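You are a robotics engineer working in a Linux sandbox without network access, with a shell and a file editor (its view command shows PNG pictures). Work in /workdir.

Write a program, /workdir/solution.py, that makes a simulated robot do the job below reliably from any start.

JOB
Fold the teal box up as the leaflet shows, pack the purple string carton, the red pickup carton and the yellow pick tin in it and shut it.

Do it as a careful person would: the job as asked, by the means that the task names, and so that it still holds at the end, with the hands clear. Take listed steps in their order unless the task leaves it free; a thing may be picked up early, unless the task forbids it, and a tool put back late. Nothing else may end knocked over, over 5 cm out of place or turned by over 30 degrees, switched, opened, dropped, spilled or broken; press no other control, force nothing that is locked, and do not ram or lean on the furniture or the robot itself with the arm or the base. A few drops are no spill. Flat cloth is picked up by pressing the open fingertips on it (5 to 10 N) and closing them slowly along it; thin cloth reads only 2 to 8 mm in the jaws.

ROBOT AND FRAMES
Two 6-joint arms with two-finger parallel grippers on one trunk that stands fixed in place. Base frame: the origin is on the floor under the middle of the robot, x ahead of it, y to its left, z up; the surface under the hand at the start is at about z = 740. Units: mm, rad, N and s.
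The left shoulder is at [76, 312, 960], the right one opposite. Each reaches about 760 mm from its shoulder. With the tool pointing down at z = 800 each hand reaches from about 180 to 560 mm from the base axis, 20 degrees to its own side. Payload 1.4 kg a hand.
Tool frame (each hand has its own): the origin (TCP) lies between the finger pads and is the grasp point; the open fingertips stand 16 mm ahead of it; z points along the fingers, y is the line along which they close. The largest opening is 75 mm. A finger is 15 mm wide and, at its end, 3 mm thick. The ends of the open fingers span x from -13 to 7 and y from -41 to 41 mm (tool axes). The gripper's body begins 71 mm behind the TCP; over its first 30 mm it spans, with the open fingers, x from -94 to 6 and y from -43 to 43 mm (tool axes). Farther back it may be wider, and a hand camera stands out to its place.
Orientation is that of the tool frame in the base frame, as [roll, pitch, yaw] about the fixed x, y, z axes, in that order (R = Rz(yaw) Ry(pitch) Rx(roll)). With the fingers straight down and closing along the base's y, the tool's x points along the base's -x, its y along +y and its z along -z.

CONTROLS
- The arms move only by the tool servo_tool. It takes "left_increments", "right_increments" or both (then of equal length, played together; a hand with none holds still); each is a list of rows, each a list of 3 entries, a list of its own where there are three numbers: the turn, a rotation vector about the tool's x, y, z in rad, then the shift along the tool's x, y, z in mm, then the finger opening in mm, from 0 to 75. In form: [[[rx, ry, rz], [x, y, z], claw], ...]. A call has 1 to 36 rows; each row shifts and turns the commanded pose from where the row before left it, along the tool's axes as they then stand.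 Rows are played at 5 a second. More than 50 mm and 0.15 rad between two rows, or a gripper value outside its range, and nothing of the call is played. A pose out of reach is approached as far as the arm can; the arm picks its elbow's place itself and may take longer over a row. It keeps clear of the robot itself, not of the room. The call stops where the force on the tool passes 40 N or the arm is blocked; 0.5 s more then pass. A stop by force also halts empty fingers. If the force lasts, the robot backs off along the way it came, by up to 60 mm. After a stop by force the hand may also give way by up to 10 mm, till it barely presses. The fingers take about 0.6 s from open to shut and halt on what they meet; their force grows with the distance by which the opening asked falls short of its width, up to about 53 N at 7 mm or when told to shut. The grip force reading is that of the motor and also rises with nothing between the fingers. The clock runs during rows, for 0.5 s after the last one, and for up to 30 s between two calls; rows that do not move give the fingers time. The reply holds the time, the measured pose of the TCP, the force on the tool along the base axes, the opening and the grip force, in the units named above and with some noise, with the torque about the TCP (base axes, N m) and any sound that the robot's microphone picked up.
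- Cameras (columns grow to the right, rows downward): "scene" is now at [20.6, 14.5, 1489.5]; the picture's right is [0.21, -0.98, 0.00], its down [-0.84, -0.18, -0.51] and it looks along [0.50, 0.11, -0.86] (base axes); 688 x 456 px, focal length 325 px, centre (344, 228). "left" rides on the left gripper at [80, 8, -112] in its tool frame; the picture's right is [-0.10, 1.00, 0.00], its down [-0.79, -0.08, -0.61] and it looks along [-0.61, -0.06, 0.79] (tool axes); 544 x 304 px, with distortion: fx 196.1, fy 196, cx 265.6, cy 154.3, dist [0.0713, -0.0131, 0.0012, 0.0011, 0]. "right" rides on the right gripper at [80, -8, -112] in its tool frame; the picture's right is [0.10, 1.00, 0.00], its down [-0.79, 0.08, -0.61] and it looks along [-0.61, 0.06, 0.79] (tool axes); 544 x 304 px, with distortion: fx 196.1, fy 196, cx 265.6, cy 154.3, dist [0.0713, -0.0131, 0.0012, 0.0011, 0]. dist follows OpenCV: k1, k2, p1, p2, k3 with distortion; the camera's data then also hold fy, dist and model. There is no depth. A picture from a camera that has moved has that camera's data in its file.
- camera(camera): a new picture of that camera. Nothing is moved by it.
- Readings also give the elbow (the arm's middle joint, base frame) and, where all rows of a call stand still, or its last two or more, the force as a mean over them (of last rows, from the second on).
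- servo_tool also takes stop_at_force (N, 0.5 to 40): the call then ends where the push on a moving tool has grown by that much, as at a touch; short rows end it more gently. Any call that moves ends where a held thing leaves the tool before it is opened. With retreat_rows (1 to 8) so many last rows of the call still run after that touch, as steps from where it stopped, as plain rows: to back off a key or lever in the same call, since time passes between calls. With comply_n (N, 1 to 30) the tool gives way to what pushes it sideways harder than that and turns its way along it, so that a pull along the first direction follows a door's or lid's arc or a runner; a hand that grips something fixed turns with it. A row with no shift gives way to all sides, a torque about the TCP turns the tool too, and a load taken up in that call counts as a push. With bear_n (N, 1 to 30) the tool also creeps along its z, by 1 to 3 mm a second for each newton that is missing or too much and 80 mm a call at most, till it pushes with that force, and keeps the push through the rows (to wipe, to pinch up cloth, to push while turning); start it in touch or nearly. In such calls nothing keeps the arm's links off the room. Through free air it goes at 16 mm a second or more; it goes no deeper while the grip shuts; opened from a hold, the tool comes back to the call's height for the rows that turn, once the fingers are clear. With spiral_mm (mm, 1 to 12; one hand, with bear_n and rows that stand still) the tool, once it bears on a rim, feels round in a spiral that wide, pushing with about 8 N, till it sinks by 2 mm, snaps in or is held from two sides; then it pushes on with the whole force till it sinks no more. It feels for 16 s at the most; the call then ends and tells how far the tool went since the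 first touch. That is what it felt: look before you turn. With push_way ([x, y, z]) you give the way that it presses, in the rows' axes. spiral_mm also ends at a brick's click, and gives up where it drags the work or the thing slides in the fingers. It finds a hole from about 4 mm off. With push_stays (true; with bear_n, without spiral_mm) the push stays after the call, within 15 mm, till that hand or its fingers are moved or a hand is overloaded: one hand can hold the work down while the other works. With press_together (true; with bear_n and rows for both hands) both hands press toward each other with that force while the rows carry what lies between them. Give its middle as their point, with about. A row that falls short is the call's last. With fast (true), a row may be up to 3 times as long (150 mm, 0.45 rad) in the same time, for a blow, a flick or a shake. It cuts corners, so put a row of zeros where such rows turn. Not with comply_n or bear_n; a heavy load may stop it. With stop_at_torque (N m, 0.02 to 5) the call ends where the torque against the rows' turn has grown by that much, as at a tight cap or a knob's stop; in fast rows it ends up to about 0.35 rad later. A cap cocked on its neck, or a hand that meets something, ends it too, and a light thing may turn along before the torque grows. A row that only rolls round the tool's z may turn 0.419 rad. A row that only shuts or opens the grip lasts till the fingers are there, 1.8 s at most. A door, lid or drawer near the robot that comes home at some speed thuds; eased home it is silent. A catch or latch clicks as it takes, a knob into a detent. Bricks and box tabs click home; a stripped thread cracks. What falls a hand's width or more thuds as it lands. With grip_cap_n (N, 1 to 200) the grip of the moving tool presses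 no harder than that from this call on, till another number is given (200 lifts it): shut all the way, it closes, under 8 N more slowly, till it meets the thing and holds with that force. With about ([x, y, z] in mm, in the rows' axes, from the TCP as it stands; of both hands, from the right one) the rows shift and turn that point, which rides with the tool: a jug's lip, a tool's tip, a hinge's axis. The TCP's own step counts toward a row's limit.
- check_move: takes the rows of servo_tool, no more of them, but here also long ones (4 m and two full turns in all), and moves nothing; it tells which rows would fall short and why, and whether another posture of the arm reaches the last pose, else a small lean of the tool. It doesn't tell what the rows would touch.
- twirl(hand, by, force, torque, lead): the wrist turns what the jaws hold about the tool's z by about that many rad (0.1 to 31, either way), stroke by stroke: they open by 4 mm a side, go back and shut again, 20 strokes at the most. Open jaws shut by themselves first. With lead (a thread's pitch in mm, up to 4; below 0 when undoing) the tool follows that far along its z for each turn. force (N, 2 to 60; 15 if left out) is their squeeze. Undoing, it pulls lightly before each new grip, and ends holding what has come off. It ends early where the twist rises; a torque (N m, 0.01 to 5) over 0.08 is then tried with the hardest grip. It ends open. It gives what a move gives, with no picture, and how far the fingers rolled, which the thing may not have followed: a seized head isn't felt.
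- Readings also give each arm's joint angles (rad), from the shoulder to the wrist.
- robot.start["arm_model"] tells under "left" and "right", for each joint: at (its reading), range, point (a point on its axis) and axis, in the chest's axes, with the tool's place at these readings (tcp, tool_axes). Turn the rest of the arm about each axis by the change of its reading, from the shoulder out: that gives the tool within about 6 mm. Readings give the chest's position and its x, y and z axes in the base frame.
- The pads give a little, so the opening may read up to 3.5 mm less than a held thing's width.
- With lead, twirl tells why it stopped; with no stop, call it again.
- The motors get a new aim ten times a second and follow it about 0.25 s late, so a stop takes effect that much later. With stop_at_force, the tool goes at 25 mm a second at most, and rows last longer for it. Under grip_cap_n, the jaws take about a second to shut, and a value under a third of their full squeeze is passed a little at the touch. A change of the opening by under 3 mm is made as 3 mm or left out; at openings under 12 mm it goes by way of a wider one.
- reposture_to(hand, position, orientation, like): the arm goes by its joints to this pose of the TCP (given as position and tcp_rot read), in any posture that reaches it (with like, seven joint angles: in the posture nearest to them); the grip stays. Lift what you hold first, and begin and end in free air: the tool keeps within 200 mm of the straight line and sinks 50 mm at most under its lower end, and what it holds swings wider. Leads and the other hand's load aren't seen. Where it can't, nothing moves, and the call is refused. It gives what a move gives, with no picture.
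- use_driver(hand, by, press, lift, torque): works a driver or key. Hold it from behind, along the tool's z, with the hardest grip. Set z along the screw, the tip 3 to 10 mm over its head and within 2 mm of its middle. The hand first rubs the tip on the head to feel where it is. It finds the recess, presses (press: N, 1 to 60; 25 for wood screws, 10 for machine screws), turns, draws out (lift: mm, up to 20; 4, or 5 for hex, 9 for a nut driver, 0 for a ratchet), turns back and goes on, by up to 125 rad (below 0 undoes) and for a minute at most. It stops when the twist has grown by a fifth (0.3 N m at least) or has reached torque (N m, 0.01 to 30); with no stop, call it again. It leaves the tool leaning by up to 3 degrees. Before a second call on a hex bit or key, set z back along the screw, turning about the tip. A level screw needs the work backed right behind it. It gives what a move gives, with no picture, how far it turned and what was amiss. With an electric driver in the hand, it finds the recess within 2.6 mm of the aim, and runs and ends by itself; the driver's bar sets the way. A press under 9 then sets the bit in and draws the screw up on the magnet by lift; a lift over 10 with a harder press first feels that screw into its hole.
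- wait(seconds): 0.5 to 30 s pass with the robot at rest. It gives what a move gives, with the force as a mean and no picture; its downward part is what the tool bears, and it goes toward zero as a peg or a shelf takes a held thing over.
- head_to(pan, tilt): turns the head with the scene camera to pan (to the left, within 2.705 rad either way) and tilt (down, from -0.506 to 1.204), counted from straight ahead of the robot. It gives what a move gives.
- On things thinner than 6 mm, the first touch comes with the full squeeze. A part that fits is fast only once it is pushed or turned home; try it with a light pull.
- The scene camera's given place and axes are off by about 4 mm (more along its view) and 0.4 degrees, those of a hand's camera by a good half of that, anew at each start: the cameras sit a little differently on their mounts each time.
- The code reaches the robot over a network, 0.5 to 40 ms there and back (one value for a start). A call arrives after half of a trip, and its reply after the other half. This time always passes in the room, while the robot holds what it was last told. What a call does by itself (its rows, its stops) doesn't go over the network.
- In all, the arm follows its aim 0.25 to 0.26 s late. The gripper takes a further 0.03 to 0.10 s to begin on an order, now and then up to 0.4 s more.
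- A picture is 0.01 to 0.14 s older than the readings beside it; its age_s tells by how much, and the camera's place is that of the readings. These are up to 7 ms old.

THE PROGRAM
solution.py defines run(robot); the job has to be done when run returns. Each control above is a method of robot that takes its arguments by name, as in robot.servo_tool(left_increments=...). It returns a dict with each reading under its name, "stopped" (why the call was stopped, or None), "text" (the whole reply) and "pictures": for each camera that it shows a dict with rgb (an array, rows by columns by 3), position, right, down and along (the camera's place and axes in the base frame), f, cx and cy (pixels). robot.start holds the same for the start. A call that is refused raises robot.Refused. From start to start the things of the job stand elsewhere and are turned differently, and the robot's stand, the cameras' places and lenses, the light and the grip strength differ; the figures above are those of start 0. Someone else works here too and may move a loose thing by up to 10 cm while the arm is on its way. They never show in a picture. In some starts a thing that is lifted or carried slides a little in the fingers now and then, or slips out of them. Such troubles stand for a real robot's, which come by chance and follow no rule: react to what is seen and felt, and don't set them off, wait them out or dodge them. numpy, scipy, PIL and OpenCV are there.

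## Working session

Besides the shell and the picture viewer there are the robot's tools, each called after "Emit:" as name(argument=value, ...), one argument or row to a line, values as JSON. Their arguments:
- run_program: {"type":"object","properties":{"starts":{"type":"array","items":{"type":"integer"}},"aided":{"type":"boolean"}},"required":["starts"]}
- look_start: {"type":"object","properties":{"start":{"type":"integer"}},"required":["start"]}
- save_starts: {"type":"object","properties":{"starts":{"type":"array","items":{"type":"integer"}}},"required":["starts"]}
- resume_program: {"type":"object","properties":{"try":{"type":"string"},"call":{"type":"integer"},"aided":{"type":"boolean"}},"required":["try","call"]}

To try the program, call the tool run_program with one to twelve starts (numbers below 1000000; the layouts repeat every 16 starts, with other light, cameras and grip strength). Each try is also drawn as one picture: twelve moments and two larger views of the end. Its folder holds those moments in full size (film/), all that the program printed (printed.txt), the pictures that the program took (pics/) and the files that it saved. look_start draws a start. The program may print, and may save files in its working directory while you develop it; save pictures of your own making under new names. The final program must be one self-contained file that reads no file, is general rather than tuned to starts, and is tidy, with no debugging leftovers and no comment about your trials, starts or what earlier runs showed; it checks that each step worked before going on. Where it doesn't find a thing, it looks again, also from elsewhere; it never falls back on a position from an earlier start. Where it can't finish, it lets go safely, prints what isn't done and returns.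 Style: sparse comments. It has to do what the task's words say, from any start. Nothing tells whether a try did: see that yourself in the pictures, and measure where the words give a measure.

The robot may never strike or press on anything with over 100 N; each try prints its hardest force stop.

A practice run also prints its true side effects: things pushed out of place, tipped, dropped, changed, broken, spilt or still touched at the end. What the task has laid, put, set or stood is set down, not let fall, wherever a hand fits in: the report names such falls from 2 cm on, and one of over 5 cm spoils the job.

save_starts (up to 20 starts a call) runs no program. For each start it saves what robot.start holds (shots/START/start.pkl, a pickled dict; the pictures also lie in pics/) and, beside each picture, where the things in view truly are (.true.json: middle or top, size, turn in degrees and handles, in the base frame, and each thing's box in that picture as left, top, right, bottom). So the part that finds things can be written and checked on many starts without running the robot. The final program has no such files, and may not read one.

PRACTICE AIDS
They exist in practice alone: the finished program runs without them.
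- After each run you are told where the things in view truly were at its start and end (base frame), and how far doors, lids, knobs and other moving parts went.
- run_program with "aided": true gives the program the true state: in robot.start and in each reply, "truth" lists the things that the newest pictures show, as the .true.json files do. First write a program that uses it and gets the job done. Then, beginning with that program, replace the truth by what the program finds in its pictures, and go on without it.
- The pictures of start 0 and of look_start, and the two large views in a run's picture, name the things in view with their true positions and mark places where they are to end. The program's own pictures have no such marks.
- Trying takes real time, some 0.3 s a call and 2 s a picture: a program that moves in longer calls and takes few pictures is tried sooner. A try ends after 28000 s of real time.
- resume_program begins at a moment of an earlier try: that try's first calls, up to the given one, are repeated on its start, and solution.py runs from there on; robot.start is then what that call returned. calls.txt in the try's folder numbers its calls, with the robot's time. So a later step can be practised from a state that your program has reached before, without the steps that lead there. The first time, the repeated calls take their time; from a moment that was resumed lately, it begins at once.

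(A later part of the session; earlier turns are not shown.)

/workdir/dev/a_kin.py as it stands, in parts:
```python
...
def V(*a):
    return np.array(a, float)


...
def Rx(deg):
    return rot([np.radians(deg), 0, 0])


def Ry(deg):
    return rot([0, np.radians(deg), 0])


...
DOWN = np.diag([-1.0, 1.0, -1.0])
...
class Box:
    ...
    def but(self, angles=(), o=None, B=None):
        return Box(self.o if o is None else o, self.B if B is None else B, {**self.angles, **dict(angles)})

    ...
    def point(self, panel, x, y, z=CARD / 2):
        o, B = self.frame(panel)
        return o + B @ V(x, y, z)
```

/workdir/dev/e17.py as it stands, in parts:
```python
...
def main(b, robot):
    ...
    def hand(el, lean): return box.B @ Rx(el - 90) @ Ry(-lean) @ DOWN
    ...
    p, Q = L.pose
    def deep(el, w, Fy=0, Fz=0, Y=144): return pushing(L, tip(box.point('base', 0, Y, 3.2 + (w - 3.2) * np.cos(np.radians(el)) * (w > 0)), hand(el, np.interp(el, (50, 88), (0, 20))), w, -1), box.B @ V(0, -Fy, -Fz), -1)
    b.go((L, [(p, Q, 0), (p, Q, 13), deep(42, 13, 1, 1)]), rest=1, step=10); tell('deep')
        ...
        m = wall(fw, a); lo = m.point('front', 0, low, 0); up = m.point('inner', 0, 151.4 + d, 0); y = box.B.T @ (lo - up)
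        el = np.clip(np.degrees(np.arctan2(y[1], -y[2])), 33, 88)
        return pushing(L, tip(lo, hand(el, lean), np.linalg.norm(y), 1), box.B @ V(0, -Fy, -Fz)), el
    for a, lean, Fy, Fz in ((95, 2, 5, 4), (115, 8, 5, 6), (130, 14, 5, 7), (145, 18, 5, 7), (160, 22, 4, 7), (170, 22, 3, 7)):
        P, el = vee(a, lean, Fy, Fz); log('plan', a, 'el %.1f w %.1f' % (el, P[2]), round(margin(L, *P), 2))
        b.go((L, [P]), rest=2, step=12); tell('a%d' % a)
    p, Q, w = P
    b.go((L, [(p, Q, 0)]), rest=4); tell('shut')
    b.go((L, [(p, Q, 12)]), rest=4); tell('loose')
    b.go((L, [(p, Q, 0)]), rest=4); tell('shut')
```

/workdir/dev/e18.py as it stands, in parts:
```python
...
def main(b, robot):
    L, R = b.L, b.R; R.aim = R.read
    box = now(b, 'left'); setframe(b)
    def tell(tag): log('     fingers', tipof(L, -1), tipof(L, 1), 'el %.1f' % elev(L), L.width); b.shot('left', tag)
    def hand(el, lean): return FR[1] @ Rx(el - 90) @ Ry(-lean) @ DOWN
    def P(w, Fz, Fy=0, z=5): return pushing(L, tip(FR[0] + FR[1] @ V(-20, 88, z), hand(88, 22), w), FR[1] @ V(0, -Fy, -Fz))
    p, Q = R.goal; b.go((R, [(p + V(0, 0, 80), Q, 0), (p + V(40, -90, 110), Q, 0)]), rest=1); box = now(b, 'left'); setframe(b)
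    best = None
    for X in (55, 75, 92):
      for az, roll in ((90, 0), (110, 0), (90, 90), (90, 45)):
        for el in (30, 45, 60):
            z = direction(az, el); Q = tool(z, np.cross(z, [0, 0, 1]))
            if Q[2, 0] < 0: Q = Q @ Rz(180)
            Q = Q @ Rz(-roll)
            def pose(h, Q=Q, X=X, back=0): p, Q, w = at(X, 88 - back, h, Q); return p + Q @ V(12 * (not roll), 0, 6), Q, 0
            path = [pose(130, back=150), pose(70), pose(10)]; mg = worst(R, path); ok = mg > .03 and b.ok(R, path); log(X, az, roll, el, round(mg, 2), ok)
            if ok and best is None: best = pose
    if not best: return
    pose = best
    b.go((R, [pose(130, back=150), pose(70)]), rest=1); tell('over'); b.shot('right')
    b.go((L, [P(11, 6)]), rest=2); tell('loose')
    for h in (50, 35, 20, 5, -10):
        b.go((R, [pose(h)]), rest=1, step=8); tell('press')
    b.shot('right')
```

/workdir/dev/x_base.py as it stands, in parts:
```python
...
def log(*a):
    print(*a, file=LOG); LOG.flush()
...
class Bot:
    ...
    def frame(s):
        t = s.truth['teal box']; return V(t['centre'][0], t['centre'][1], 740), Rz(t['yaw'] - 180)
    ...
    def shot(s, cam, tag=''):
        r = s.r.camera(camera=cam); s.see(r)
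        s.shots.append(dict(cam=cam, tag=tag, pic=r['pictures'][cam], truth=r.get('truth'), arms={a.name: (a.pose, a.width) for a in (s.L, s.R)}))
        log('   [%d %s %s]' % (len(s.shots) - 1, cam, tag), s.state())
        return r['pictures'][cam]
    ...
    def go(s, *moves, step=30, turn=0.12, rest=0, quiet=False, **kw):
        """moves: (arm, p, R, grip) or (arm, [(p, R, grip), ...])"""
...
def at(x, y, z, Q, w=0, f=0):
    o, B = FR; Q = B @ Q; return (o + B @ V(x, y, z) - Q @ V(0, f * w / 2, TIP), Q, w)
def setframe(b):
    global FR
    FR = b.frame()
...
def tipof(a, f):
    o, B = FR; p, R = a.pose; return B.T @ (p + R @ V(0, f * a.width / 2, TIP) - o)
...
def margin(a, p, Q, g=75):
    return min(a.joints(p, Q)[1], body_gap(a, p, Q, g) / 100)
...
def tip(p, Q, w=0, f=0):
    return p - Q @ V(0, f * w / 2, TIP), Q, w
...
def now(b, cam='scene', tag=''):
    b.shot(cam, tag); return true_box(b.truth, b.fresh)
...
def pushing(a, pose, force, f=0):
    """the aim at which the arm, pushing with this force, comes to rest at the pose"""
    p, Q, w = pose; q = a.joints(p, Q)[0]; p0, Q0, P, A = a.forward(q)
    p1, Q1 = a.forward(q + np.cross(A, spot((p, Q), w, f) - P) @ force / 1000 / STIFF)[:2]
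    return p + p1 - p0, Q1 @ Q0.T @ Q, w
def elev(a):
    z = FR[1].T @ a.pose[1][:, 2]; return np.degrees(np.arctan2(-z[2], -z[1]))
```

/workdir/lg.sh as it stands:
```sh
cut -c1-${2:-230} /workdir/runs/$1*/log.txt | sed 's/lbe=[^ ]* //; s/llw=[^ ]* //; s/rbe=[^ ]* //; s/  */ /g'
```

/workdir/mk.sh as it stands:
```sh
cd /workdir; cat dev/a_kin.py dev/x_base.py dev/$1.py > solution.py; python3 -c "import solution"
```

Emit:
resume_program(
  try="047_start1",
  call=249,
  aided=true,
)

```text
start 1: the program ran to its end; ended at 477 s after 24 calls; force stops 0; side effects: order box is still touched; order box front is still touched; order box inner is still touched; picture: runs/051_start1/film.png
truly, at the start (base frame, mm): teal box middle [424.0, -125.0, 741.0], turned -177.0 degrees; purple string carton middle [483.0, 184.0, 750.0], turned -95.0 degrees; teal box inside top [424.0, -127.0, 743.0], turned -177.0 degrees; red pickup carton middle [396.0, 186.0, 753.0], turned -102.0 degrees; yellow pick tin middle [656.0, 148.0, 749.0], turned -2.0 degrees; teal box right side middle [296.0, -132.0, 741.0], turned to -0.0 degrees (shut 90.0, open 0.0); teal box right front ear middle [290.0, -14.0, 741.0], turned to -0.0 degrees (shut 90.0, open 0.0); teal box right back ear middle [302.0, -249.0, 741.0], turned to 0.0 degrees (shut 90.0, open 0.0); teal box front wall middle [418.0, -7.0, 741.0], turned to -0.0 degrees (shut 90.0, open 0.0); teal box wall top middle [416.0, 23.0, 741.0], turned to -0.0 degrees (shut 90.0, open 0.0); teal box inner wall middle [415.0, 52.0, 741.0], turned to -0.0 degrees (shut 90.0, open 0.0); teal box back wall middle [430.0, -243.0, 741.0], turned to -0.0 degrees (shut 90.0, open 0.0); caddy middle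 [500.0, 440.0, 756.0], turned -90.0 degrees; teal box right lid wing middle [318.0, -366.0, 741.0], turned to 0.0 degrees (shut 90.0, open 0.0); teal box left side middle [552.0, -118.0, 741.0], turned to 0.0 degrees (shut 90.0, open 0.0); teal box left front ear middle [546.0, -1.0, 741.0], turned to -0.0 degrees (shut 90.0, open 0.0)
truly, at the end (base frame, mm): teal box middle [380.0, -251.0, 742.0], turned 179.0 degrees; purple string carton middle [483.0, 184.0, 750.0], turned -95.0 degrees; teal box inside top [380.0, -253.0, 743.0], turned 179.0 degrees; red pickup carton middle [396.0, 186.0, 753.0], turned -102.0 degrees; yellow pick tin middle [656.0, 148.0, 749.0], turned -2.0 degrees; teal box front wall middle [381.0, -160.0, 768.0], turned to 90.5 degrees (shut 90.0, open 0.0); teal box inner wall middle [381.0, -166.0, 772.0], turned to 121.8 degrees (shut 90.0, open 0.0); teal box wall top middle [381.0, -163.0, 796.0], turned to 57.6 degrees (shut 90.0, open 0.0); teal box right front ear middle [308.0, -162.0, 769.0], turned to 90.0 degrees (shut 90.0, open 0.0); teal box left front ear middle [454.0, -164.0, 769.0], turned to 89.9 degrees (shut 90.0, open 0.0); teal box left back ear middle [453.0, -345.0, 770.0], turned to 79.9 degrees (shut 90.0, open 0.0); teal box right side middle [278.0, -250.0, 768.0], turned to 88.0 degrees (shut 90.0, open 0.0); teal box left side middle [483.0, -252.0, 768.0], turned to 88.0 degrees (shut 90.0, open 0.0); teal box back wall middle [379.0, -370.0, 742.0], turned to -0.4 degrees (shut 90.0, open 0.0); teal box left lid wing middle [495.0, -487.0, 742.0], turned to 1.0 degrees (shut 90.0, open 0.0); teal box right back ear middle [306.0, -343.0, 770.0], turned to 82.0 degrees (shut 90.0, open 0.0)
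truly, parts that move: teal box right side turns from 90 (shut) to 0 (open) degrees: -0 at the start, -0 to 88 on the way, 88 at the end; teal box right front ear turns from 90 (shut) to 0 (open) degrees: -0 at the start, -0 to 90 on the way, 90 at the end; teal box right back ear turns from 90 (shut) to 0 (open) degrees: 0 at the start, 0 to 82 on the way, 82 at the end; teal box front wall turns from 90 (shut) to 0 (open) degrees: -0 at the start, -0 to 90.5 on the way, 90.5 at the end; teal box wall top turns from 90 (shut) to 0 (open) degrees: -0 at the start, -0 to 57.6 on the way, 57.6 at the end; teal box inner wall turns from 90 (shut) to 0 (open) degrees: -0 at the start, -0 to 122.2 on the way, 121.8 at the end; teal box back wall turns from 90 (shut) to 0 (open) degrees: -0 at the start, -0.4 to -0 on the way, -0.4 at the end; teal box right lid wing turns from 90 (shut) to 0 (open) degrees: 0 at the start, 0 to 0 on the way, 0 at the end
```

```bash
cd /workdir; sh lg.sh 051 300 | sed 's/check:.*row \([0-9]*: [^;]*; short by [0-9.]*\).*/\1/' | tr '\n' '|' | sed 's/|\( \[\| fingers\|4[0-9][0-9] \)/\n\1/g'
```

```text
 [0 left ] fw=90.5 iw=122.2 lfe=89.9? ls=88.0 rfe=90.0 rs=88.0 wt=57.2 box [380.0, -251.0, 742.0] 179.0 tilt 0
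476 right tip [ 76.6 -110.9 118.4] err [ 0.3 -0.1 0.3] rot [ 0. -0.4 -0.1] F [-5.3 1. -0.1] w 0.0 
 [1 left ] fw=90.5 iw=121.8 lfe=89.9? ls=88.0 rfe=90.0 rs=88.0 wt=57.6 box [380.0, -251.0, 742.0] 179.0 tilt 0|55 90 0 30 0.07 True| 2: the arm would meet the other arm; short by 46.0|55 90 0 45 0.29 False| 2: the arm would meet the other arm; short by 69.0|55 90 0 60 0.41 False|55 110 0 30 -0.41 False|55 110 0 45 -0.1 False|55 110 0 60 0.15 True|55 90 90 30 -0.05 False| 2: the arm would meet the other arm; short by 30.0|55 90 90 45 0.19 False| 2: the arm would meet the other arm; short by 58.0|55 90 90 60 0.33 False|55 90 45 30 -0.01 False| 2: the arm would meet the other arm; short by 69.0|55 90 45 45 0.22 False| 2: the arm would meet the other arm; short by 91.0|55 90 45 60 0.35 False|75 90 0 30 0.03 False|75 90 0 45 0.25 True|75 90 0 60 0.38 True|75 110 0 30 -0.67 False|75 110 0 45 -0.19 False|75 110 0 60 0.08 True|75 90 90 30 -0.12 False| 2: the arm would meet the other arm; short by 34.0|75 90 90 45 0.13 False| 2: the arm would meet the other arm; short by 58.0|75 90 90 60 0.27 False|75 90 45 30 -0.07 False| 2: the arm would meet the other arm; short by 57.0|75 90 45 45 0.16 False| 2: the arm would meet the other arm; short by 82.0|75 90 45 60 0.3 False|92 90 0 30 -0.02 False|92 90 0 45 0.2 True|92 90 0 60 0.34 True|92 110 0 30 -0.67 False|92 110 0 45 -0.31 False|92 110 0 60 0.02 False|92 90 90 30 -0.21 False| 2: the arm would meet the other arm; short by 26.0|92 90 90 45 0.07 False| 2: the arm would meet the other arm; short by 48.0|92 90 90 60 0.21 False|92 90 45 30 -0.15 False| 2: the arm would meet the other arm; short by 45.0|92 90 45 45 0.11 False| 2: the arm would meet the other arm; short by 72.0|92 90 45 60 0.25 False|!! unreachable right [ 439.4 -347.7 867.5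] -0.002704705247532413 [-0.4 1. 1. 1.5 1.1 0.3]|UNFINISHED |
```

```bash
cd /workdir; sed -i 's/for X in (55, 75, 92)/for X in (78,)/; s/for az, roll in ((90, 0), (110, 0), (90, 90), (90, 45))/for az, roll in ((90, 0),)/; s/for el in (30, 45, 60)/for el in (50,)/; s/pose(130, back=150)/pose(120, back=90)/g' dev/e18.py; sh mk.sh e18
```

```text
(no output)
```

Emit:
resume_program(
  try="047_start1",
  call=249,
  aided=true,
)

```text
start 1: the program ran to its end; ended at 488 s after 20 calls; force stops 1, the hardest at 40 N; side effects: order box is still touched; order box front is still touched; order box inner is still touched; order box roll is still touched; picture: runs/052_start1/film.png
truly, at the start (base frame, mm): teal box middle [424.0, -125.0, 741.0], turned -177.0 degrees; purple string carton middle [483.0, 184.0, 750.0], turned -95.0 degrees; teal box inside top [424.0, -127.0, 743.0], turned -177.0 degrees; red pickup carton middle [396.0, 186.0, 753.0], turned -102.0 degrees; yellow pick tin middle [656.0, 148.0, 749.0], turned -2.0 degrees; teal box right side middle [296.0, -132.0, 741.0], turned to -0.0 degrees (shut 90.0, open 0.0); teal box right front ear middle [290.0, -14.0, 741.0], turned to -0.0 degrees (shut 90.0, open 0.0); teal box right back ear middle [302.0, -249.0, 741.0], turned to 0.0 degrees (shut 90.0, open 0.0); teal box front wall middle [418.0, -7.0, 741.0], turned to -0.0 degrees (shut 90.0, open 0.0); teal box wall top middle [416.0, 23.0, 741.0], turned to -0.0 degrees (shut 90.0, open 0.0); teal box inner wall middle [415.0, 52.0, 741.0], turned to -0.0 degrees (shut 90.0, open 0.0); teal box back wall middle [430.0, -243.0, 741.0], turned to -0.0 degrees (shut 90.0, open 0.0); caddy middle [500.0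, 440.0, 756.0], turned -90.0 degrees; teal box right lid wing middle [318.0, -366.0, 741.0], turned to 0.0 degrees (shut 90.0, open 0.0); teal box left side middle [552.0, -118.0, 741.0], turned to 0.0 degrees (shut 90.0, open 0.0); teal box left front ear middle [546.0, -1.0, 741.0], turned to -0.0 degrees (shut 90.0, open 0.0)
truly, at the end (base frame, mm): teal box middle [385.0, -248.0, 743.0], turned -180.0 degrees; purple string carton middle [483.0, 184.0, 750.0], turned -95.0 degrees; teal box inside top [385.0, -249.0, 744.0], turned -180.0 degrees; red pickup carton middle [396.0, 186.0, 753.0], turned -102.0 degrees; yellow pick tin middle [656.0, 148.0, 749.0], turned -2.0 degrees; teal box front wall middle [384.0, -156.0, 768.0], turned to 90.5 degrees (shut 90.0, open 0.0); teal box inner wall middle [384.0, -162.0, 772.0], turned to 120.2 degrees (shut 90.0, open 0.0); teal box wall top middle [384.0, -159.0, 797.0], turned to 59.2 degrees (shut 90.0, open 0.0); teal box right front ear middle [311.0, -160.0, 769.0], turned to 89.9 degrees (shut 90.0, open 0.0); teal box left side middle [487.0, -247.0, 770.0], turned to 87.8 degrees (shut 90.0, open 0.0); teal box right side middle [282.0, -248.0, 769.0], turned to 88.0 degrees (shut 90.0, open 0.0); teal box left back ear middle [459.0, -340.0, 772.0], turned to 79.8 degrees (shut 90.0, open 0.0); teal box right back ear middle [312.0, -340.0, 771.0], turned to 81.9 degrees (shut 90.0, open 0.0); teal box back wall middle [385.0, -366.0, 744.0], turned to -1.3 degrees (shut 90.0, open 0.0); box leaflet middle [772.0, -150.0, 873.0], turned -93.0 degrees; teal box lid middle [386.0, -479.0, 742.0], turned to -0.3 degrees (shut 90.0, open 0.0)
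truly, parts that move: teal box right side turns from 90 (shut) to 0 (open) degrees: -0 at the start, -0 to 88 on the way, 88 at the end; teal box right front ear turns from 90 (shut) to 0 (open) degrees: -0 at the start, -0 to 90 on the way, 89.9 at the end; teal box right back ear turns from 90 (shut) to 0 (open) degrees: 0 at the start, 0 to 82 on the way, 81.9 at the end; teal box front wall turns from 90 (shut) to 0 (open) degrees: -0 at the start, -0 to 90.5 on the way, 90.5 at the end; teal box wall top turns from 90 (shut) to 0 (open) degrees: -0 at the start, -0 to 59.2 on the way, 59.2 at the end; teal box inner wall turns from 90 (shut) to 0 (open) degrees: -0 at the start, -0 to 122.2 on the way, 120.2 at the end; teal box back wall turns from 90 (shut) to 0 (open) degrees: -0 at the start, -1.3 to 0.1 on the way, -1.3 at the end; teal box right lid wing turns from 90 (shut) to 0 (open) degrees: 0 at the start, 0 to 0 on the way, 0 at the end
```

```bash
cd /workdir; sh lg.sh 052 300
```

```text
 [0 left ] fw=90.5 iw=122.2 lfe=89.9? ls=88.0 rfe=90.0 rs=88.0 wt=57.2 box [380.0, -251.0, 742.0] 179.0 tilt 0
476 right tip [ 76.4 -111.3 118.2] err [ 0. -0.5 0.1] rot [ 0. -0.7 -0.1] F [-3.1 0.8 0.2] w 0.0 
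 [1 left ] fw=90.5 iw=121.8 lfe=89.9? ls=88.0 rfe=90.0 rs=88.0 wt=57.6 box [380.0, -251.0, 742.0] 179.0 tilt 0
78 90 0 50 0.47 True
481 right tip [79.6 98.5 72. ] err [ 1.6 -2.5 -1. ] rot [-0.4 -0.4 0.2] F [-0.6 -0.6 0.4] w 0.0 
 fingers [-12.2 81. 5.5] [-12.2 89.4 5.5] el 90.5 8.4
 [2 left over] fw=90.5 iw=121.5 lfe=89.9? ls=88.0 rfe=90.0 rs=88.0 wt=57.9 box [380.0, -251.0, 742.0] 179.0 tilt 0
 [3 right ] fw=90.5 iw=121.5 lfe=89.9? ls=88.0 rfe=90.0 rs=88.0 wt=57.9 box [380.0, -251.0, 742.0] 179.0 tilt 0
482 left tip [-14.3 86.5 6. ] err [ 16.3 -14.9 29.1] rot [-3.6 -3.5 0.2] F [ 10.7 -12.3 4.8] w 10.5 
 fingers [-14.3 81.2 6.2] [-14.3 91.7 5.8] el 87.6 10.5
 [4 left loose] bw=-1.1 fw=90.5 iw=120.8 lfe=89.9? ls=88.0 rfe=90.0 rs=88.0 wt=57.0 box [380.0, -250.0, 742.0] 179.0 tilt 1
483 right tip [80. 99.6 63. ] err [ 2. -0.5 9.9] rot [ 0. -0.4 0.2] F [-2.4 -1. 6.6] w 0.0 
 fingers [-14.7 84. 6. ] [-14.6 92.7 5.7] el 88.1 8.7
 [5 left press] bw=-0.9 fw=90.5 iw=121.3 lfe=89.9? ls=88.0 rfe=89.9 rs=88.0 wt=58.1 box [380.0, -249.0, 742.0] 179.0 tilt 0
484 right tip [80.7 98.8 61.5] err [ 2.7 -0.2 23.4] rot [ 0.4 -0.4 0.1] F [-6.2 -0.8 13. ] w 0.0 
 fingers [-14.6 84.2 6. ] [-14.6 92.9 5.7] el 88.1 8.7
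 [6 left press] fw=90.5 iw=121.2 lfe=89.9? ls=88.0 rfe=89.9 rs=88.0 wt=58.3 box [380.0, -248.0, 741.0] 180.0 tilt 0
486 right tip [83.5 97.1 62.2] err [ 3.7 0.2 38.7] rot [ 1.7 -0.1 -0.5] F [-11.3 -1.5 20.3] w 0.0 
 fingers [-14.4 84.2 5.9] [-14.4 92.9 5.6] el 88.1 8.7
 [7 left press] fw=90.5 iw=121.0 lfe=89.9? ls=87.9 rfe=89.9 rs=88.0 wt=58.4 box [380.0, -248.0, 741.0] 180.0 tilt 0
487 right tip [85.4 97.6 62.9] err [ 5.6 0.7 54.2] rot [ 2.4 0.5 -1.1] F [-12.7 -3.3 28.3] w 0.0 
 fingers [-14.3 84. 5.9] [-14.3 92.7 5.6] el 88.0 8.7
 [8 left press] fw=90.5 iw=120.8 lfe=89.9? ls=87.9 rfe=89.9 rs=88.0 wt=58.6 box [381.0, -249.0, 741.0] -180.0 tilt 0
488 right tip [77.7 99.5 67.3] err [0. 0. 0.] rot [0. 0. 0.] F [-5.4 1.3 3.1] w 0.0 ['stopped in row 3 (right hand): the force on the tool passed its limit at 40 N (the readings are from after the stop); the commanded pose is now the measured one']
 fingers [-9.1 85.6 8.4] [-9.1 94.3 8.1] el 88.3 8.7
 [9 left press] bw=-1.3 fw=90.5 iw=120.2 lfe=89.9? ls=87.8 rfe=89.9 rs=88.0 wt=59.2 box [385.0, -248.0, 743.0] -180.0 tilt 1
 [10 right ] bw=-1.3 fw=90.5 iw=120.2 lfe=89.9? ls=87.8 rfe=89.9 rs=88.0 wt=59.2 box [385.0, -248.0, 743.0] -180.0 tilt 1
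```

```bash
cd /workdir; python3 - <<'E'
s=open('dev/e18.py').read()
a=s.index("    b.go((L, [P(11, 6)])")
s=s[:a]+'''    b.go((L, [P(0, 4)]), (R, [pose(55)]), rest=1, step=8)
    b.go((R, [pose(25)]), rest=1, step=8); tell('press')
    b.go((L, [P(0, 4)]), rest=6, grip_cap_n=6); tell('cap')
    b.go((L, [P(13, 4)]), rest=4); tell('13')
    b.go((R, [pose(8)]), rest=1, step=8); tell('press')
    b.go((L, [P(0, 4)]), rest=6, grip_cap_n=6); tell('cap')
    b.go((L, [P(0, 4)]), rest=6, grip_cap_n=200); tell('full')
    b.shot('right')
'''
open('dev/e18.py','w').write(s)
E
sh mk.sh e18
```

```text
(no output)
```

Emit:
resume_program(
  try="047_start1",
  call=249,
  aided=true,
)

```text
start 1: the program ran to its end; ended at 487 s after 13 calls; force stops 0; side effects: order box front is still touched; order box inner is still touched; order box roll is still touched; picture: runs/053_start1/film.png
truly, at the start (base frame, mm): teal box middle [424.0, -125.0, 741.0], turned -177.0 degrees; purple string carton middle [483.0, 184.0, 750.0], turned -95.0 degrees; teal box inside top [424.0, -127.0, 743.0], turned -177.0 degrees; red pickup carton middle [396.0, 186.0, 753.0], turned -102.0 degrees; yellow pick tin middle [656.0, 148.0, 749.0], turned -2.0 degrees; teal box right side middle [296.0, -132.0, 741.0], turned to -0.0 degrees (shut 90.0, open 0.0); teal box right front ear middle [290.0, -14.0, 741.0], turned to -0.0 degrees (shut 90.0, open 0.0); teal box right back ear middle [302.0, -249.0, 741.0], turned to 0.0 degrees (shut 90.0, open 0.0); teal box front wall middle [418.0, -7.0, 741.0], turned to -0.0 degrees (shut 90.0, open 0.0); teal box wall top middle [416.0, 23.0, 741.0], turned to -0.0 degrees (shut 90.0, open 0.0); teal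 box inner wall middle [415.0, 52.0, 741.0], turned to -0.0 degrees (shut 90.0, open 0.0); teal box back wall middle [430.0, -243.0, 741.0], turned to -0.0 degrees (shut 90.0, open 0.0); caddy middle [500.0, 440.0, 756.0], turned -90.0 degrees; teal box right lid wing middle [318.0, -366.0, 741.0], turned to 0.0 degrees (shut 90.0, open 0.0); teal box left side middle [552.0, -118.0, 741.0], turned to 0.0 degrees (shut 90.0, open 0.0); teal box left front ear middle [546.0, -1.0, 741.0], turned to -0.0 degrees (shut 90.0, open 0.0)
truly, at the end (base frame, mm): teal box middle [383.0, -247.0, 744.0], turned -179.0 degrees; purple string carton middle [483.0, 184.0, 750.0], turned -95.0 degrees; teal box inside top [383.0, -248.0, 745.0], turned -179.0 degrees; red pickup carton middle [396.0, 186.0, 753.0], turned -102.0 degrees; yellow pick tin middle [656.0, 148.0, 749.0], turned -2.0 degrees; teal box front wall middle [382.0, -155.0, 768.0], turned to 90.1 degrees (shut 90.0, open 0.0); teal box inner wall middle [383.0, -163.0, 772.0], turned to 117.0 degrees (shut 90.0, open 0.0); teal box wall top middle [383.0, -157.0, 796.0], turned to 57.4 degrees (shut 90.0, open 0.0); teal box right front ear middle [309.0, -158.0, 769.0], turned to 89.7 degrees (shut 90.0, open 0.0); teal box left side middle [486.0, -245.0, 770.0], turned to 87.8 degrees (shut 90.0, open 0.0); teal box right side middle [281.0, -247.0, 771.0], turned to 88.0 degrees (shut 90.0, open 0.0); teal box left back ear middle [458.0, -339.0, 774.0], turned to 79.8 degrees (shut 90.0, open 0.0); teal box right back ear middle [311.0, -339.0, 774.0], turned to 82.0 degrees (shut 90.0, open 0.0); teal box back wall middle [384.0, -365.0, 746.0], turned to -2.1 degrees (shut 90.0, open 0.0); box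 leaflet middle [772.0, -150.0, 873.0], turned -93.0 degrees; teal box lid middle [385.0, -478.0, 744.0], turned to -0.9 degrees (shut 90.0, open 0.0)
truly, parts that move: teal box right side turns from 90 (shut) to 0 (open) degrees: -0 at the start, -0 to 88 on the way, 88 at the end; teal box right front ear turns from 90 (shut) to 0 (open) degrees: -0 at the start, -0 to 90 on the way, 89.7 at the end; teal box right back ear turns from 90 (shut) to 0 (open) degrees: 0 at the start, 0 to 82 on the way, 82 at the end; teal box front wall turns from 90 (shut) to 0 (open) degrees: -0 at the start, -0 to 90.5 on the way, 90.1 at the end; teal box wall top turns from 90 (shut) to 0 (open) degrees: -0 at the start, -0 to 59.6 on the way, 57.4 at the end; teal box inner wall turns from 90 (shut) to 0 (open) degrees: -0 at the start, -0 to 122.2 on the way, 117 at the end; teal box back wall turns from 90 (shut) to 0 (open) degrees: -0 at the start, -2.3 to -0 on the way, -2.1 at the end; teal box right lid wing turns from 90 (shut) to 0 (open) degrees: 0 at the start, 0 to 0 on the way, 0 at the end
```

```bash
cd /workdir; sh lg.sh 053 300 | tail -n +9
```

```text
482 left tip [-13.2 87.1 7.1] err [14.1 -9.4 21. ] rot [-3.2 -1.6 0.4] F [ 9.4 -8.3 5.8] w 8.4 
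482 right tip [ 79.2 101.9 64.2] err [1.2 0.8 6.1] rot [ 0.3 -0.3 -0.2] F [-1.5 0.1 3.3] w 0.0 
483 right tip [ 78.8 104.5 61.1] err [ 0.3 2.7 31.7] rot [ 4.9 0.2 -0.4] F [-4.4 -3.6 12.2] w 0.0 
 fingers [-13.1 84.1 6.5] [-13.2 92.4 6.1] el 87.3 8.4
 [4 left press] bw=-2.3 fw=90.5 iw=120.4 lfe=89.9? ls=88.0 l=-1.1 rfe=89.9 rs=88.0 wt=59.0 box [381.0, -249.0, 746.0] -179.0 tilt 3
485 left tip [-10.9 87. 6.2] err [14.1 -8.5 20. ] rot [-2.9 -1.5 0.8] F [1.6 3.1 4.4] w 9.0 
 fingers [-12.9 84.1 6.4] [-13. 93.1 6. ] el 87.6 9.0
 [5 left cap] bw=-2.3 fw=90.5 iw=119.9 lfe=89.9? ls=88.0 l=-1.1 rfe=90.0 rs=88.0 wt=59.6 box [382.0, -249.0, 746.0] -179.0 tilt 3
487 left tip [-8.5 87.3 9. ] err [0. 0. 0.] rot [0. 0. 0.] F [ 2.9 -5.9 -0.4] w 13.3 ["left hand out of reach, approached as far as the arm can: row 1 (row 1: the arm can't take that pose from this posture; short by 0.0 mm and 0.07 rad)"]
UNFINISHED 
```

```bash
cd /workdir
python3 - <<'E'
s=open('dev/e17.py').read()
a=s.index("    def deep("); e=s.index("    A0 = ")
s=s[:a]+'''    def deep(el, w, Y, z, Fy=0, Fz=0): return pushing(L, tip(box.point('base', 0, Y, z), hand(el, np.interp(el, (50, 88), (0, 20))), w, 1), box.B @ V(0, -Fy, -Fz), 1)
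    b.go((L, [(p, Q, 0), (p + V(0, 0, 3), Q, 17), deep(35, 17, 165, 22), deep(35, 17, 138, 8, 1.5, 0)]), rest=1, step=10); tell('deep')
    b.go((L, [deep(35, 0, 138, 8, 1, 1)]), rest=3); tell('shut')
    b.go((L, [deep(40, 0, 141, 2, 0, 10)]), rest=2); tell('pressed')
    b.go((L, [deep(el, 0, 145, 3, 0, 10) for el in (55, 70, 88)]), rest=2); tell('bent'); robot.wait(seconds=6)
    b.go((L, [deep(el, 0, 146, 3, 0, 3) for el in (70, 52)] + [deep(52, 25, 155, 4)]), rest=1, quiet=True); p, Q = L.goal
    b.go((L, [(p - 75 * Q[:, 2], Q, 25)]), rest=1, quiet=True); tell('free')
'''+s[e:]
s=s.replace("b.go((L, [(p, Q, 12)]), rest=4); tell('loose')\n    b.go((L, [(p, Q, 0)]), rest=4); tell('shut')","b.go((L, [(p + V(0, 0, 1), Q, 14)]), rest=4); tell('loose')\n    b.go((L, [(p, Q, 0)]), rest=4); tell('shut')")
open('dev/e17.py','w').write(s)
E
sh mk.sh e17
```

```text
(no output)
```

Emit:
resume_program(
  try="045_start1",
  call=200,
  aided=true,
)

```text
start 1: the program ran to its end; ended at 469 s after 41 calls; force stops 0; side effects: order box is still touched; picture: runs/054_start1/film.png
truly, at the start (base frame, mm): teal box middle [424.0, -125.0, 741.0], turned -177.0 degrees; purple string carton middle [483.0, 184.0, 750.0], turned -95.0 degrees; teal box inside top [424.0, -127.0, 743.0], turned -177.0 degrees; red pickup carton middle [396.0, 186.0, 753.0], turned -102.0 degrees; yellow pick tin middle [656.0, 148.0, 749.0], turned -2.0 degrees; teal box right side middle [296.0, -132.0, 741.0], turned to -0.0 degrees (shut 90.0, open 0.0); teal box right front ear middle [290.0, -14.0, 741.0], turned to -0.0 degrees (shut 90.0, open 0.0); teal box right back ear middle [302.0, -249.0, 741.0], turned to 0.0 degrees (shut 90.0, open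 0.0); teal box front wall middle [418.0, -7.0, 741.0], turned to -0.0 degrees (shut 90.0, open 0.0); teal box wall top middle [416.0, 23.0, 741.0], turned to -0.0 degrees (shut 90.0, open 0.0); teal box inner wall middle [415.0, 52.0, 741.0], turned to -0.0 degrees (shut 90.0, open 0.0); teal box back wall middle [430.0, -243.0, 741.0], turned to -0.0 degrees (shut 90.0, open 0.0); caddy middle [500.0, 440.0, 756.0], turned -90.0 degrees; teal box right lid wing middle [318.0, -366.0, 741.0], turned to 0.0 degrees (shut 90.0, open 0.0); teal box left side middle [552.0, -118.0, 741.0], turned to 0.0 degrees (shut 90.0, open 0.0); teal box left front ear middle [546.0, -1.0, 741.0], turned to -0.0 degrees (shut 90.0, open 0.0)
truly, at the end (base frame, mm): teal box middle [391.0, -234.0, 741.0], turned 180.0 degrees; purple string carton middle [483.0, 184.0, 750.0], turned -95.0 degrees; teal box inside top [391.0, -235.0, 743.0], turned 180.0 degrees; red pickup carton middle [396.0, 186.0, 753.0], turned -102.0 degrees; yellow pick tin middle [656.0, 148.0, 749.0], turned -2.0 degrees; teal box front wall middle [392.0, -116.0, 742.0], turned to -0.0 degrees (shut 90.0, open 0.0); teal box right front ear middle [317.0, -142.0, 770.0], turned to 83.0 degrees (shut 90.0, open 0.0); teal box inner wall middle [392.0, -89.0, 774.0], turned to 10.3 degrees (shut 90.0, open 0.0); teal box wall top middle [392.0, -89.0, 745.0], turned to 81.5 degrees (shut 90.0, open 0.0); teal box left back ear middle [466.0, -327.0, 770.0], turned to 80.7 degrees (shut 90.0, open 0.0); teal box back wall middle [391.0, -352.0, 742.0], turned to 0.1 degrees (shut 90.0, open 0.0); teal box left side middle [495.0, -234.0, 768.0], turned to 85.6 degrees (shut 90.0, open 0.0); teal box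 left front ear middle [467.0, -139.0, 770.0], turned to 77.1 degrees (shut 90.0, open 0.0); teal box right back ear middle [317.0, -325.0, 770.0], turned to 82.8 degrees (shut 90.0, open 0.0); teal box right side middle [288.0, -234.0, 768.0], turned to 85.7 degrees (shut 90.0, open 0.0); teal box lid middle [391.0, -465.0, 742.0], turned to -0.1 degrees (shut 90.0, open 0.0)
truly, parts that move: teal box right side turns from 90 (shut) to 0 (open) degrees: -0 at the start, -0 to 87.1 on the way, 85.7 at the end; teal box right front ear turns from 90 (shut) to 0 (open) degrees: -0 at the start, -0 to 98.7 on the way, 83 at the end; teal box right back ear turns from 90 (shut) to 0 (open) degrees: 0 at the start, 0 to 82.9 on the way, 82.8 at the end; teal box front wall turns from 90 (shut) to 0 (open) degrees: -0 at the start, -0.1 to 15 on the way, -0 at the end; teal box wall top turns from 90 (shut) to 0 (open) degrees: -0 at the start, -0 to 148.1 on the way, 81.5 at the end; teal box inner wall turns from 90 (shut) to 0 (open) degrees: -0 at the start, -0.9 to 33.7 on the way, 10.3 at the end; teal box back wall turns from 90 (shut) to 0 (open) degrees: -0 at the start, -0 to 0.1 on the way, 0.1 at the end; teal box right lid wing turns from 90 (shut) to 0 (open) degrees: 0 at the start, 0 to 0.1 on the way, 0.1 at the end
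```

```bash
cd /workdir; sh lg.sh 054 260 | grep -v '^plan'
```

```text
 [0 scene ] fw=0.9 iw=33.6 lfe=77.0 ls=86.6 rfe=82.9 rs=87.1 wt=8.9 box [391.0, -233.0, 741.0] 180.0 tilt 0
432 right tip [ 23.3 -39.9 3.4] err [ 3.4 0.2 25.4] rot [-0.1 -0.3 -0.2] F [-3.2 -1.1 13.7] w 0.0 
434 left tip [ -0.4 137.7 9.7] err [ 0.8 8.2 -8.6] rot [1.7 1. 1.1] F [ 4.7 0.3 -3.1] w 17.1 
 fingers [ -0.2 132.7 16.6] [ -0.5 142.7 2.8] el 36.1 17.1
 [1 left deep] fw=7.0 iw=21.8 lfe=77.0 ls=86.6 rfe=82.9 rs=87.1 wt=3.6 box [391.0, -233.0, 741.0] 180.0 tilt 0
435 left tip [ -0.6 138. 12.5] err [1.3 0.6 7.3] rot [-0.5 0.5 -0.4] F [-1.9 5.6 4.1] w 3.1 
 fingers [ -0.6 137.1 13.8] [ -0.6 138.9 11.3] el 34.8 3.1
 [2 left shut] fw=15.0 iw=4.8 lfe=77.0 ls=86.6 rfe=82.9 rs=87.1 wt=18.4 box [391.0, -233.0, 741.0] 180.0 tilt 0
437 left tip [ -1.5 141.3 1.1] err [ 13.1 -23.3 47.9] rot [-9.5 -1.9 -2.5] F [-0.6 2.6 9.4] w 3.4 
 fingers [ -1.5 140.2 2.4] [ -1.5 142.3 -0.3] el 38.6 3.4
 [3 left pressed] fw=5.0 iw=4.4 lfe=77.0 ls=86.6 rfe=82.9 rs=87.1 wt=32.5 box [391.0, -233.0, 741.0] 180.0 tilt 0
439 left tip [ -2.2 143.6 3.2] err [ 18.4 -22.2 39.3] rot [-6.4 -2.4 0.1] F [-0.1 4.3 10.8] w 2.5 
 fingers [ -2.2 142.4 3.3] [ -2.2 144.9 3.1] el 86.2 2.5
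 [4 left bent] iw=-0.9 lfe=77.0 ls=86.6 rfe=82.9 rs=87.1 wt=87.5 box [391.0, -233.0, 741.0] 180.0 tilt 0
 fingers [ -0.8 179.4 73.8] [ -0.9 198.7 58.8] el 52.3 24.5
 [5 left free] iw=5.7 lfe=77.0 ls=86.6 rfe=82.8 rs=87.1 wt=49.6 box [391.0, -233.0, 741.0] 180.0 tilt 0
 fingers [ -0.7 179.8 26.6] [ -0.7 179.8 26.6] el 32.9 0.0
 [6 left under] iw=5.7 lfe=77.0 ls=86.6 rfe=82.8 rs=87.1 wt=49.6 box [391.0, -233.0, 741.0] 180.0 tilt 0
453 left tip [ -1.9 138.6 44.5] err [ 1. 8.9 -12.3] rot [1.7 1.6 1. ] F [ 4.2 0.8 -2.2] w 27.9 
 fingers [ -1.7 130.9 56.1] [ -2. 146.2 32.8] el 33.1 27.9
 [7 left fw30] fw=10.9 iw=17.8 lfe=77.0 ls=86.6 rfe=82.8 rs=87.1 wt=80.1 box [391.0, -233.0, 741.0] 180.0 tilt 0
454 left tip [ -1.9 123.2 38.9] err [ 3.6 17.3 -9. ] rot [2.4 2. 1.3] F [0.8 7.7 2.1] w 42.2 
 fingers [ -1. 110.8 56. ] [ -2.7 135.7 21.9] el 36.1 42.2
 [8 left fw60] fw=4.1 iw=20.3 lfe=77.0 ls=86.6 rfe=82.8 rs=87.1 wt=96.8 box [391.0, -233.0, 741.0] 180.0 tilt 0
456 left tip [ 0.7 88.4 32.3] err [8.1 6. 9.4] rot [-0.4 0.2 0.4] F [-1. 5.1 4.6] w 41.9 
 fingers [ 1.4 76.1 49.3] [ 0. 100.8 15.4] el 36.1 41.9
 [9 left fw88] iw=19.6 lfe=98.5 ls=86.1 rfe=98.6 rs=86.4 wt=148.1 box [391.0, -234.0, 741.0] 180.0 tilt 0
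457 left tip [-3.8 72.1 38.3] err [6. 1.9 4.6] rot [-0.4 -0.3 0.8] F [-1.9 2.6 2.1] w 45.0 
 fingers [-3.8 53.4 52.3] [-3.8 88.7 24.4] el 51.6 45.0
 [10 left a95] fw=0.8 iw=18.5 lfe=94.7 ls=85.6 rfe=94.7 rs=85.8 wt=143.4 box [391.0, -234.0, 741.0] 180.0 tilt 0
459 left tip [-4.9 69.6 31.8] err [ 8.9 -3.8 12.3] rot [-1.8 -1.4 0.5] F [-1.1 3.4 2. ] w 38.1 
 fingers [-5.1 51.8 40.9] [-4.8 85.3 22.7] el 61.3 38.1
 [11 left a115] fw=0.9 iw=19.1 lfe=96.2 ls=85.6 rfe=96.2 rs=85.7 wt=145.5 box [391.0, -234.0, 741.0] 180.0 tilt 0
460 left tip [-14.6 73.1 18. ] err [ 2.9 -2.3 5.7] rot [-0.6 -0.2 -0.1] F [-2.5 2.3 2.1] w 32.2 
 fingers [-14.7 56.9 23.4] [-14.4 87.3 12.6] el 70.3 32.2
 [12 left a130] iw=10.3 lfe=77.2 ls=85.6 rfe=83.0 rs=85.7 wt=81.6 box [391.0, -234.0, 741.0] 180.0 tilt 0
461 left tip [-17.6 73.1 11.7] err [ 0.6 -0.7 1.8] rot [-0.4 0.1 0.1] F [-1.8 3.3 0.6] w 26.4 
 fingers [-17.8 59.2 14.5] [-17.5 85. 8.9] el 77.8 26.4
 [13 left a145] iw=10.3 lfe=77.2 ls=85.6 rfe=83.0 rs=85.7 wt=81.5 box [391.0, -234.0, 741.0] 180.0 tilt 0
463 left tip [-16.6 76.5 8. ] err [ 1. -1.7 3.3] rot [-0.7 0. -0.1] F [-0.9 2.3 1.2] w 19.5 
 fingers [-16.7 65.7 8.6] [-16.4 85.2 7.5] el 86.3 19.5
 [14 left a160] iw=10.3 lfe=77.2 ls=85.6 rfe=83.0 rs=85.7 wt=81.5 box [391.0, -234.0, 741.0] 180.0 tilt 0
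464 left tip [-14.2 78.1 7.6] err [ 2. -7.5 5.1] rot [-1.7 -0.2 0. ] F [ 2.7 -3.9 0.5] w 14.3 
 fingers [-14.3 70. 8. ] [-14.2 84.3 7.2] el 86.7 14.3
 [15 left a170] iw=10.3 lfe=77.2 ls=85.6 rfe=83.0 rs=85.7 wt=81.5 box [391.0, -234.0, 741.0] 180.0 tilt 0
465 left tip [-16.4 81.2 6.7] err [ 0. -4.7 4. ] rot [-0.9 0.2 0.1] F [-1.7 3.3 0.3] w 0.0 
 fingers [-16.4 80.2 6.7] [-16.4 80.2 6.7] el 87.5 0.0
 [16 left shut] iw=10.3 lfe=77.2 ls=85.6 rfe=83.0 rs=85.7 wt=81.5 box [391.0, -234.0, 741.0] 180.0 tilt 0
467 left tip [-14.9 78.7 7.4] err [ 1.4 -7. 3.9] rot [-1.5 -0.2 0. ] F [ 3.1 -4.9 1.7] w 13.9 
 fingers [-14.9 70.8 7.8] [-14.8 84.7 7.1] el 86.9 13.9
 [17 left loose] iw=10.3 lfe=77.1 ls=85.6 rfe=83.0 rs=85.7 wt=81.5 box [391.0, -234.0, 741.0] 180.0 tilt 0
469 left tip [-15.6 80.7 7.2] err [ 0.6 -5.2 4.5] rot [-0.8 -0.3 0.1] F [ 1.5 -2.7 0.7] w 0.0 
 fingers [-15.6 79.7 7.2] [-15.6 79.7 7.2] el 87.6 0.0
 [18 left shut] iw=10.3 lfe=77.1 ls=85.6 rfe=83.0 rs=85.7 wt=81.5 box [391.0, -234.0, 741.0] 180.0 tilt 0
```

```bash
cd /workdir
cat > dev/e19.py <<'E'
RESUME = '045_start1'
def main(b, robot):
    setframe(b); L, R = b.L, b.R
    box = now(b); setframe(b)
    def wall(fw, rest):
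        top = np.interp(rest, (50, 100, 180), (48, 78, 88)); return box.but({'front': fw, 'top': top, 'inner': rest - top})
    H = Rx(15) @ DOWN
    def hand(el, lean=None): return box.B @ Rx(el - 90) @ Ry(-(np.interp(el, (45, 88), (0, 21)) if lean is None else lean)) @ DOWN
    def tell(tag): log('     fingers', tipof(L, -1), tipof(L, 1), 'el %.1f' % elev(L), L.width); b.shot('left', tag)
    b.go((R, [at(20, -40, 110, H), at(20, -40, 10, H)]), rest=0, quiet=True); b.go((R, [at(20, -40, -22, H)]), rest=1, step=6)
    p, Q = L.pose
    def deep(el, w, Y, z, Fy=0, Fz=0): return pushing(L, tip(box.point('base', 0, Y, z), hand(el), w, 1), box.B @ V(0, -Fy, -Fz), 1)
    def under(fw, r, el, w, F=0, Fz=0, gap=0):
        o, B = wall(fw, 50).frame('front'); return pushing(L, tip(o + B @ V(0, 91.5 + r, -gap), hand(el), w, 1), B[:, 2] * F - V(0, 0, Fz), 1)
    b.go((L, [(p, Q, 0), (p + V(0, 0, 3), Q, 17), deep(35, 17, 165, 22), deep(35, 17, 137, 8, 1.5, 0)]), rest=1, step=10, quiet=True)
    b.go((L, [deep(35, 0, 138, 8, 1, 1)]), rest=3, quiet=True)
    b.go((L, [deep(el, 0, Y, 3, 0, 9) for el, Y in ((40, 141), (55, 145), (70, 145), (88, 145))]), rest=2, quiet=True); tell('bent'); robot.wait(seconds=6)
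    b.go((L, [under(fw, 53, 88, 0, F) for fw, F in ((0, 0), (15, 2), (30, 3), (45, 3), (60, 3))]), rest=2, quiet=True); tell('lifted')
    b.go((L, [under(35, 54, 82, 0), under(35, 54, 80, 40), under(35, 54, 55, 75), under(35, 45, 35, 75, gap=2), under(35, 33, 33, 75, gap=2)]), rest=1, quiet=True); tell('under')
    def fwof(): t = tipof(L, 1); return np.degrees(np.arctan2(t[2] - 1.6, t[1] - 91.5) + 1.6 / 33), np.hypot(t[2] - 1.6, t[1] - 91.5)
    for C in ((45, 55, 65), (72, 80, 88)):
        b.go((L, [under(fw, 32, 33, 75, np.interp(fw, (35, 65, 88), (0, 5, 7.5))) for fw in C]), rest=1); tell('fw%d %s' % (C[-1], V(*fwof())))
    def vee(a, Fy, Fz, fw=89, d=27, low=120):
        m = wall(fw, a); lo = m.point('front', 0, low, 0); up = m.point('inner', 0, 151.4 + d, 0); y = box.B.T @ (lo - up)
        el = np.clip(np.degrees(np.arctan2(y[1], -y[2])), 33, 88)
        return pushing(L, tip(lo, hand(el), np.linalg.norm(y), 1), box.B @ V(0, -Fy, -Fz)), el
    for a, Fy, Fz in ((55, 7.5, 0), (75, 7, 2), (95, 6, 5), (115, 6, 7), (130, 5, 8), (145, 5, 8), (160, 4, 8), (170, 3, 8)):
        P, el = vee(a, Fy, Fz); log('plan', a, 'el %.1f w %.1f' % (el, P[2]), round(margin(L, *P), 2))
        b.go((L, [P]), rest=2, step=12); tell('a%d' % a)
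    p, Q, w = P
    b.go((L, [(p + V(0, 0, 1), Q, 0)]), rest=4); tell('shut')
    b.go((L, [(p + V(0, 0, 15), Q, 14)]), rest=2); tell('loose')
    b.go((L, [(p + V(0, 0, 16), Q, 0)]), rest=3); tell('shut')
    b.go((L, [(p + V(0, 0, 30), Q, 18)]), rest=2); tell('loose')
E
sh mk.sh e19
```

```text
(no output)
```

Emit:
resume_program(
  try="045_start1",
  call=200,
  aided=true,
)

```text
start 1: the program ran to its end; ended at 469 s after 40 calls; force stops 0; side effects: order box is still touched; order box front is still touched; order box roll is still touched; order box inner is still touched; picture: runs/055_start1/film.png
truly, at the start (base frame, mm): teal box middle [424.0, -125.0, 741.0], turned -177.0 degrees; purple string carton middle [483.0, 184.0, 750.0], turned -95.0 degrees; teal box inside top [424.0, -127.0, 743.0], turned -177.0 degrees; red pickup carton middle [396.0, 186.0, 753.0], turned -102.0 degrees; yellow pick tin middle [656.0, 148.0, 749.0], turned -2.0 degrees; teal box right side middle [296.0, -132.0, 741.0], turned to -0.0 degrees (shut 90.0, open 0.0); teal box right front ear middle [290.0, -14.0, 741.0], turned to -0.0 degrees (shut 90.0, open 0.0); teal box right back ear middle [302.0, -249.0, 741.0], turned to 0.0 degrees (shut 90.0, open 0.0); teal box front wall middle [418.0, -7.0, 741.0], turned to -0.0 degrees (shut 90.0, open 0.0); teal box wall top middle [416.0, 23.0, 741.0], turned to -0.0 degrees (shut 90.0, open 0.0); teal box inner wall middle [415.0, 52.0, 741.0], turned to -0.0 degrees (shut 90.0, open 0.0); teal box back wall middle [430.0, -243.0, 741.0], turned to -0.0 degrees (shut 90.0, open 0.0); caddy middle [500.0, 440.0, 756.0], turned -90.0 degrees; teal box right lid wing middle [318.0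, -366.0, 741.0], turned to 0.0 degrees (shut 90.0, open 0.0); teal box left side middle [552.0, -118.0, 741.0], turned to 0.0 degrees (shut 90.0, open 0.0); teal box left front ear middle [546.0, -1.0, 741.0], turned to -0.0 degrees (shut 90.0, open 0.0)
truly, at the end (base frame, mm): teal box middle [391.0, -244.0, 742.0], turned -177.0 degrees; purple string carton middle [483.0, 184.0, 750.0], turned -95.0 degrees; teal box inside top [391.0, -246.0, 743.0], turned -177.0 degrees; red pickup carton middle [396.0, 186.0, 753.0], turned -102.0 degrees; yellow pick tin middle [656.0, 148.0, 749.0], turned -2.0 degrees; teal box inner wall middle [387.0, -154.0, 795.0], turned to 101.5 degrees (shut 90.0, open 0.0); teal box front wall middle [386.0, -141.0, 766.0], turned to 62.8 degrees (shut 90.0, open 0.0); teal box wall top middle [386.0, -128.0, 793.0], turned to 18.5 degrees (shut 90.0, open 0.0); teal box left back ear middle [467.0, -334.0, 767.0], turned to 80.5 degrees (shut 90.0, open 0.0); teal box left front ear middle [460.0, -161.0, 768.0], turned to 107.0 degrees (shut 90.0, open 0.0); teal box right front ear middle [315.0, -166.0, 768.0], turned to 102.7 degrees (shut 90.0, open 0.0); teal box back wall middle [396.0, -362.0, 741.0], turned to 0.4 degrees (shut 90.0, open 0.0); teal box left side middle [492.0, -240.0, 769.0], turned to 91.0 degrees (shut 90.0, open 0.0); teal box right back ear middle [323.0, -339.0, 768.0], turned to 82.6 degrees (shut 90.0, open 0.0); teal box right side middle [290.0, -249.0, 769.0], turned to 90.8 degrees (shut 90.0, open 0.0); teal box lid middle [401.0, -475.0, 742.0], turned to -0.1 degrees (shut 90.0, open 0.0)
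truly, parts that move: teal box right side turns from 90 (shut) to 0 (open) degrees: -0 at the start, -0 to 90.8 on the way, 90.8 at the end; teal box right front ear turns from 90 (shut) to 0 (open) degrees: -0 at the start, -0 to 107 on the way, 102.7 at the end; teal box right back ear turns from 90 (shut) to 0 (open) degrees: 0 at the start, 0 to 82.9 on the way, 82.6 at the end; teal box front wall turns from 90 (shut) to 0 (open) degrees: -0 at the start, -0.1 to 62.8 on the way, 62.8 at the end; teal box wall top turns from 90 (shut) to 0 (open) degrees: -0 at the start, -0 to 87.5 on the way, 18.5 at the end; teal box inner wall turns from 90 (shut) to 0 (open) degrees: -0 at the start, -0.8 to 101.6 on the way, 101.5 at the end; teal box back wall turns from 90 (shut) to 0 (open) degrees: -0 at the start, -0 to 0.4 on the way, 0.4 at the end; teal box right lid wing turns from 90 (shut) to 0 (open) degrees: 0 at the start, 0 to 0.1 on the way, 0.1 at the end
```

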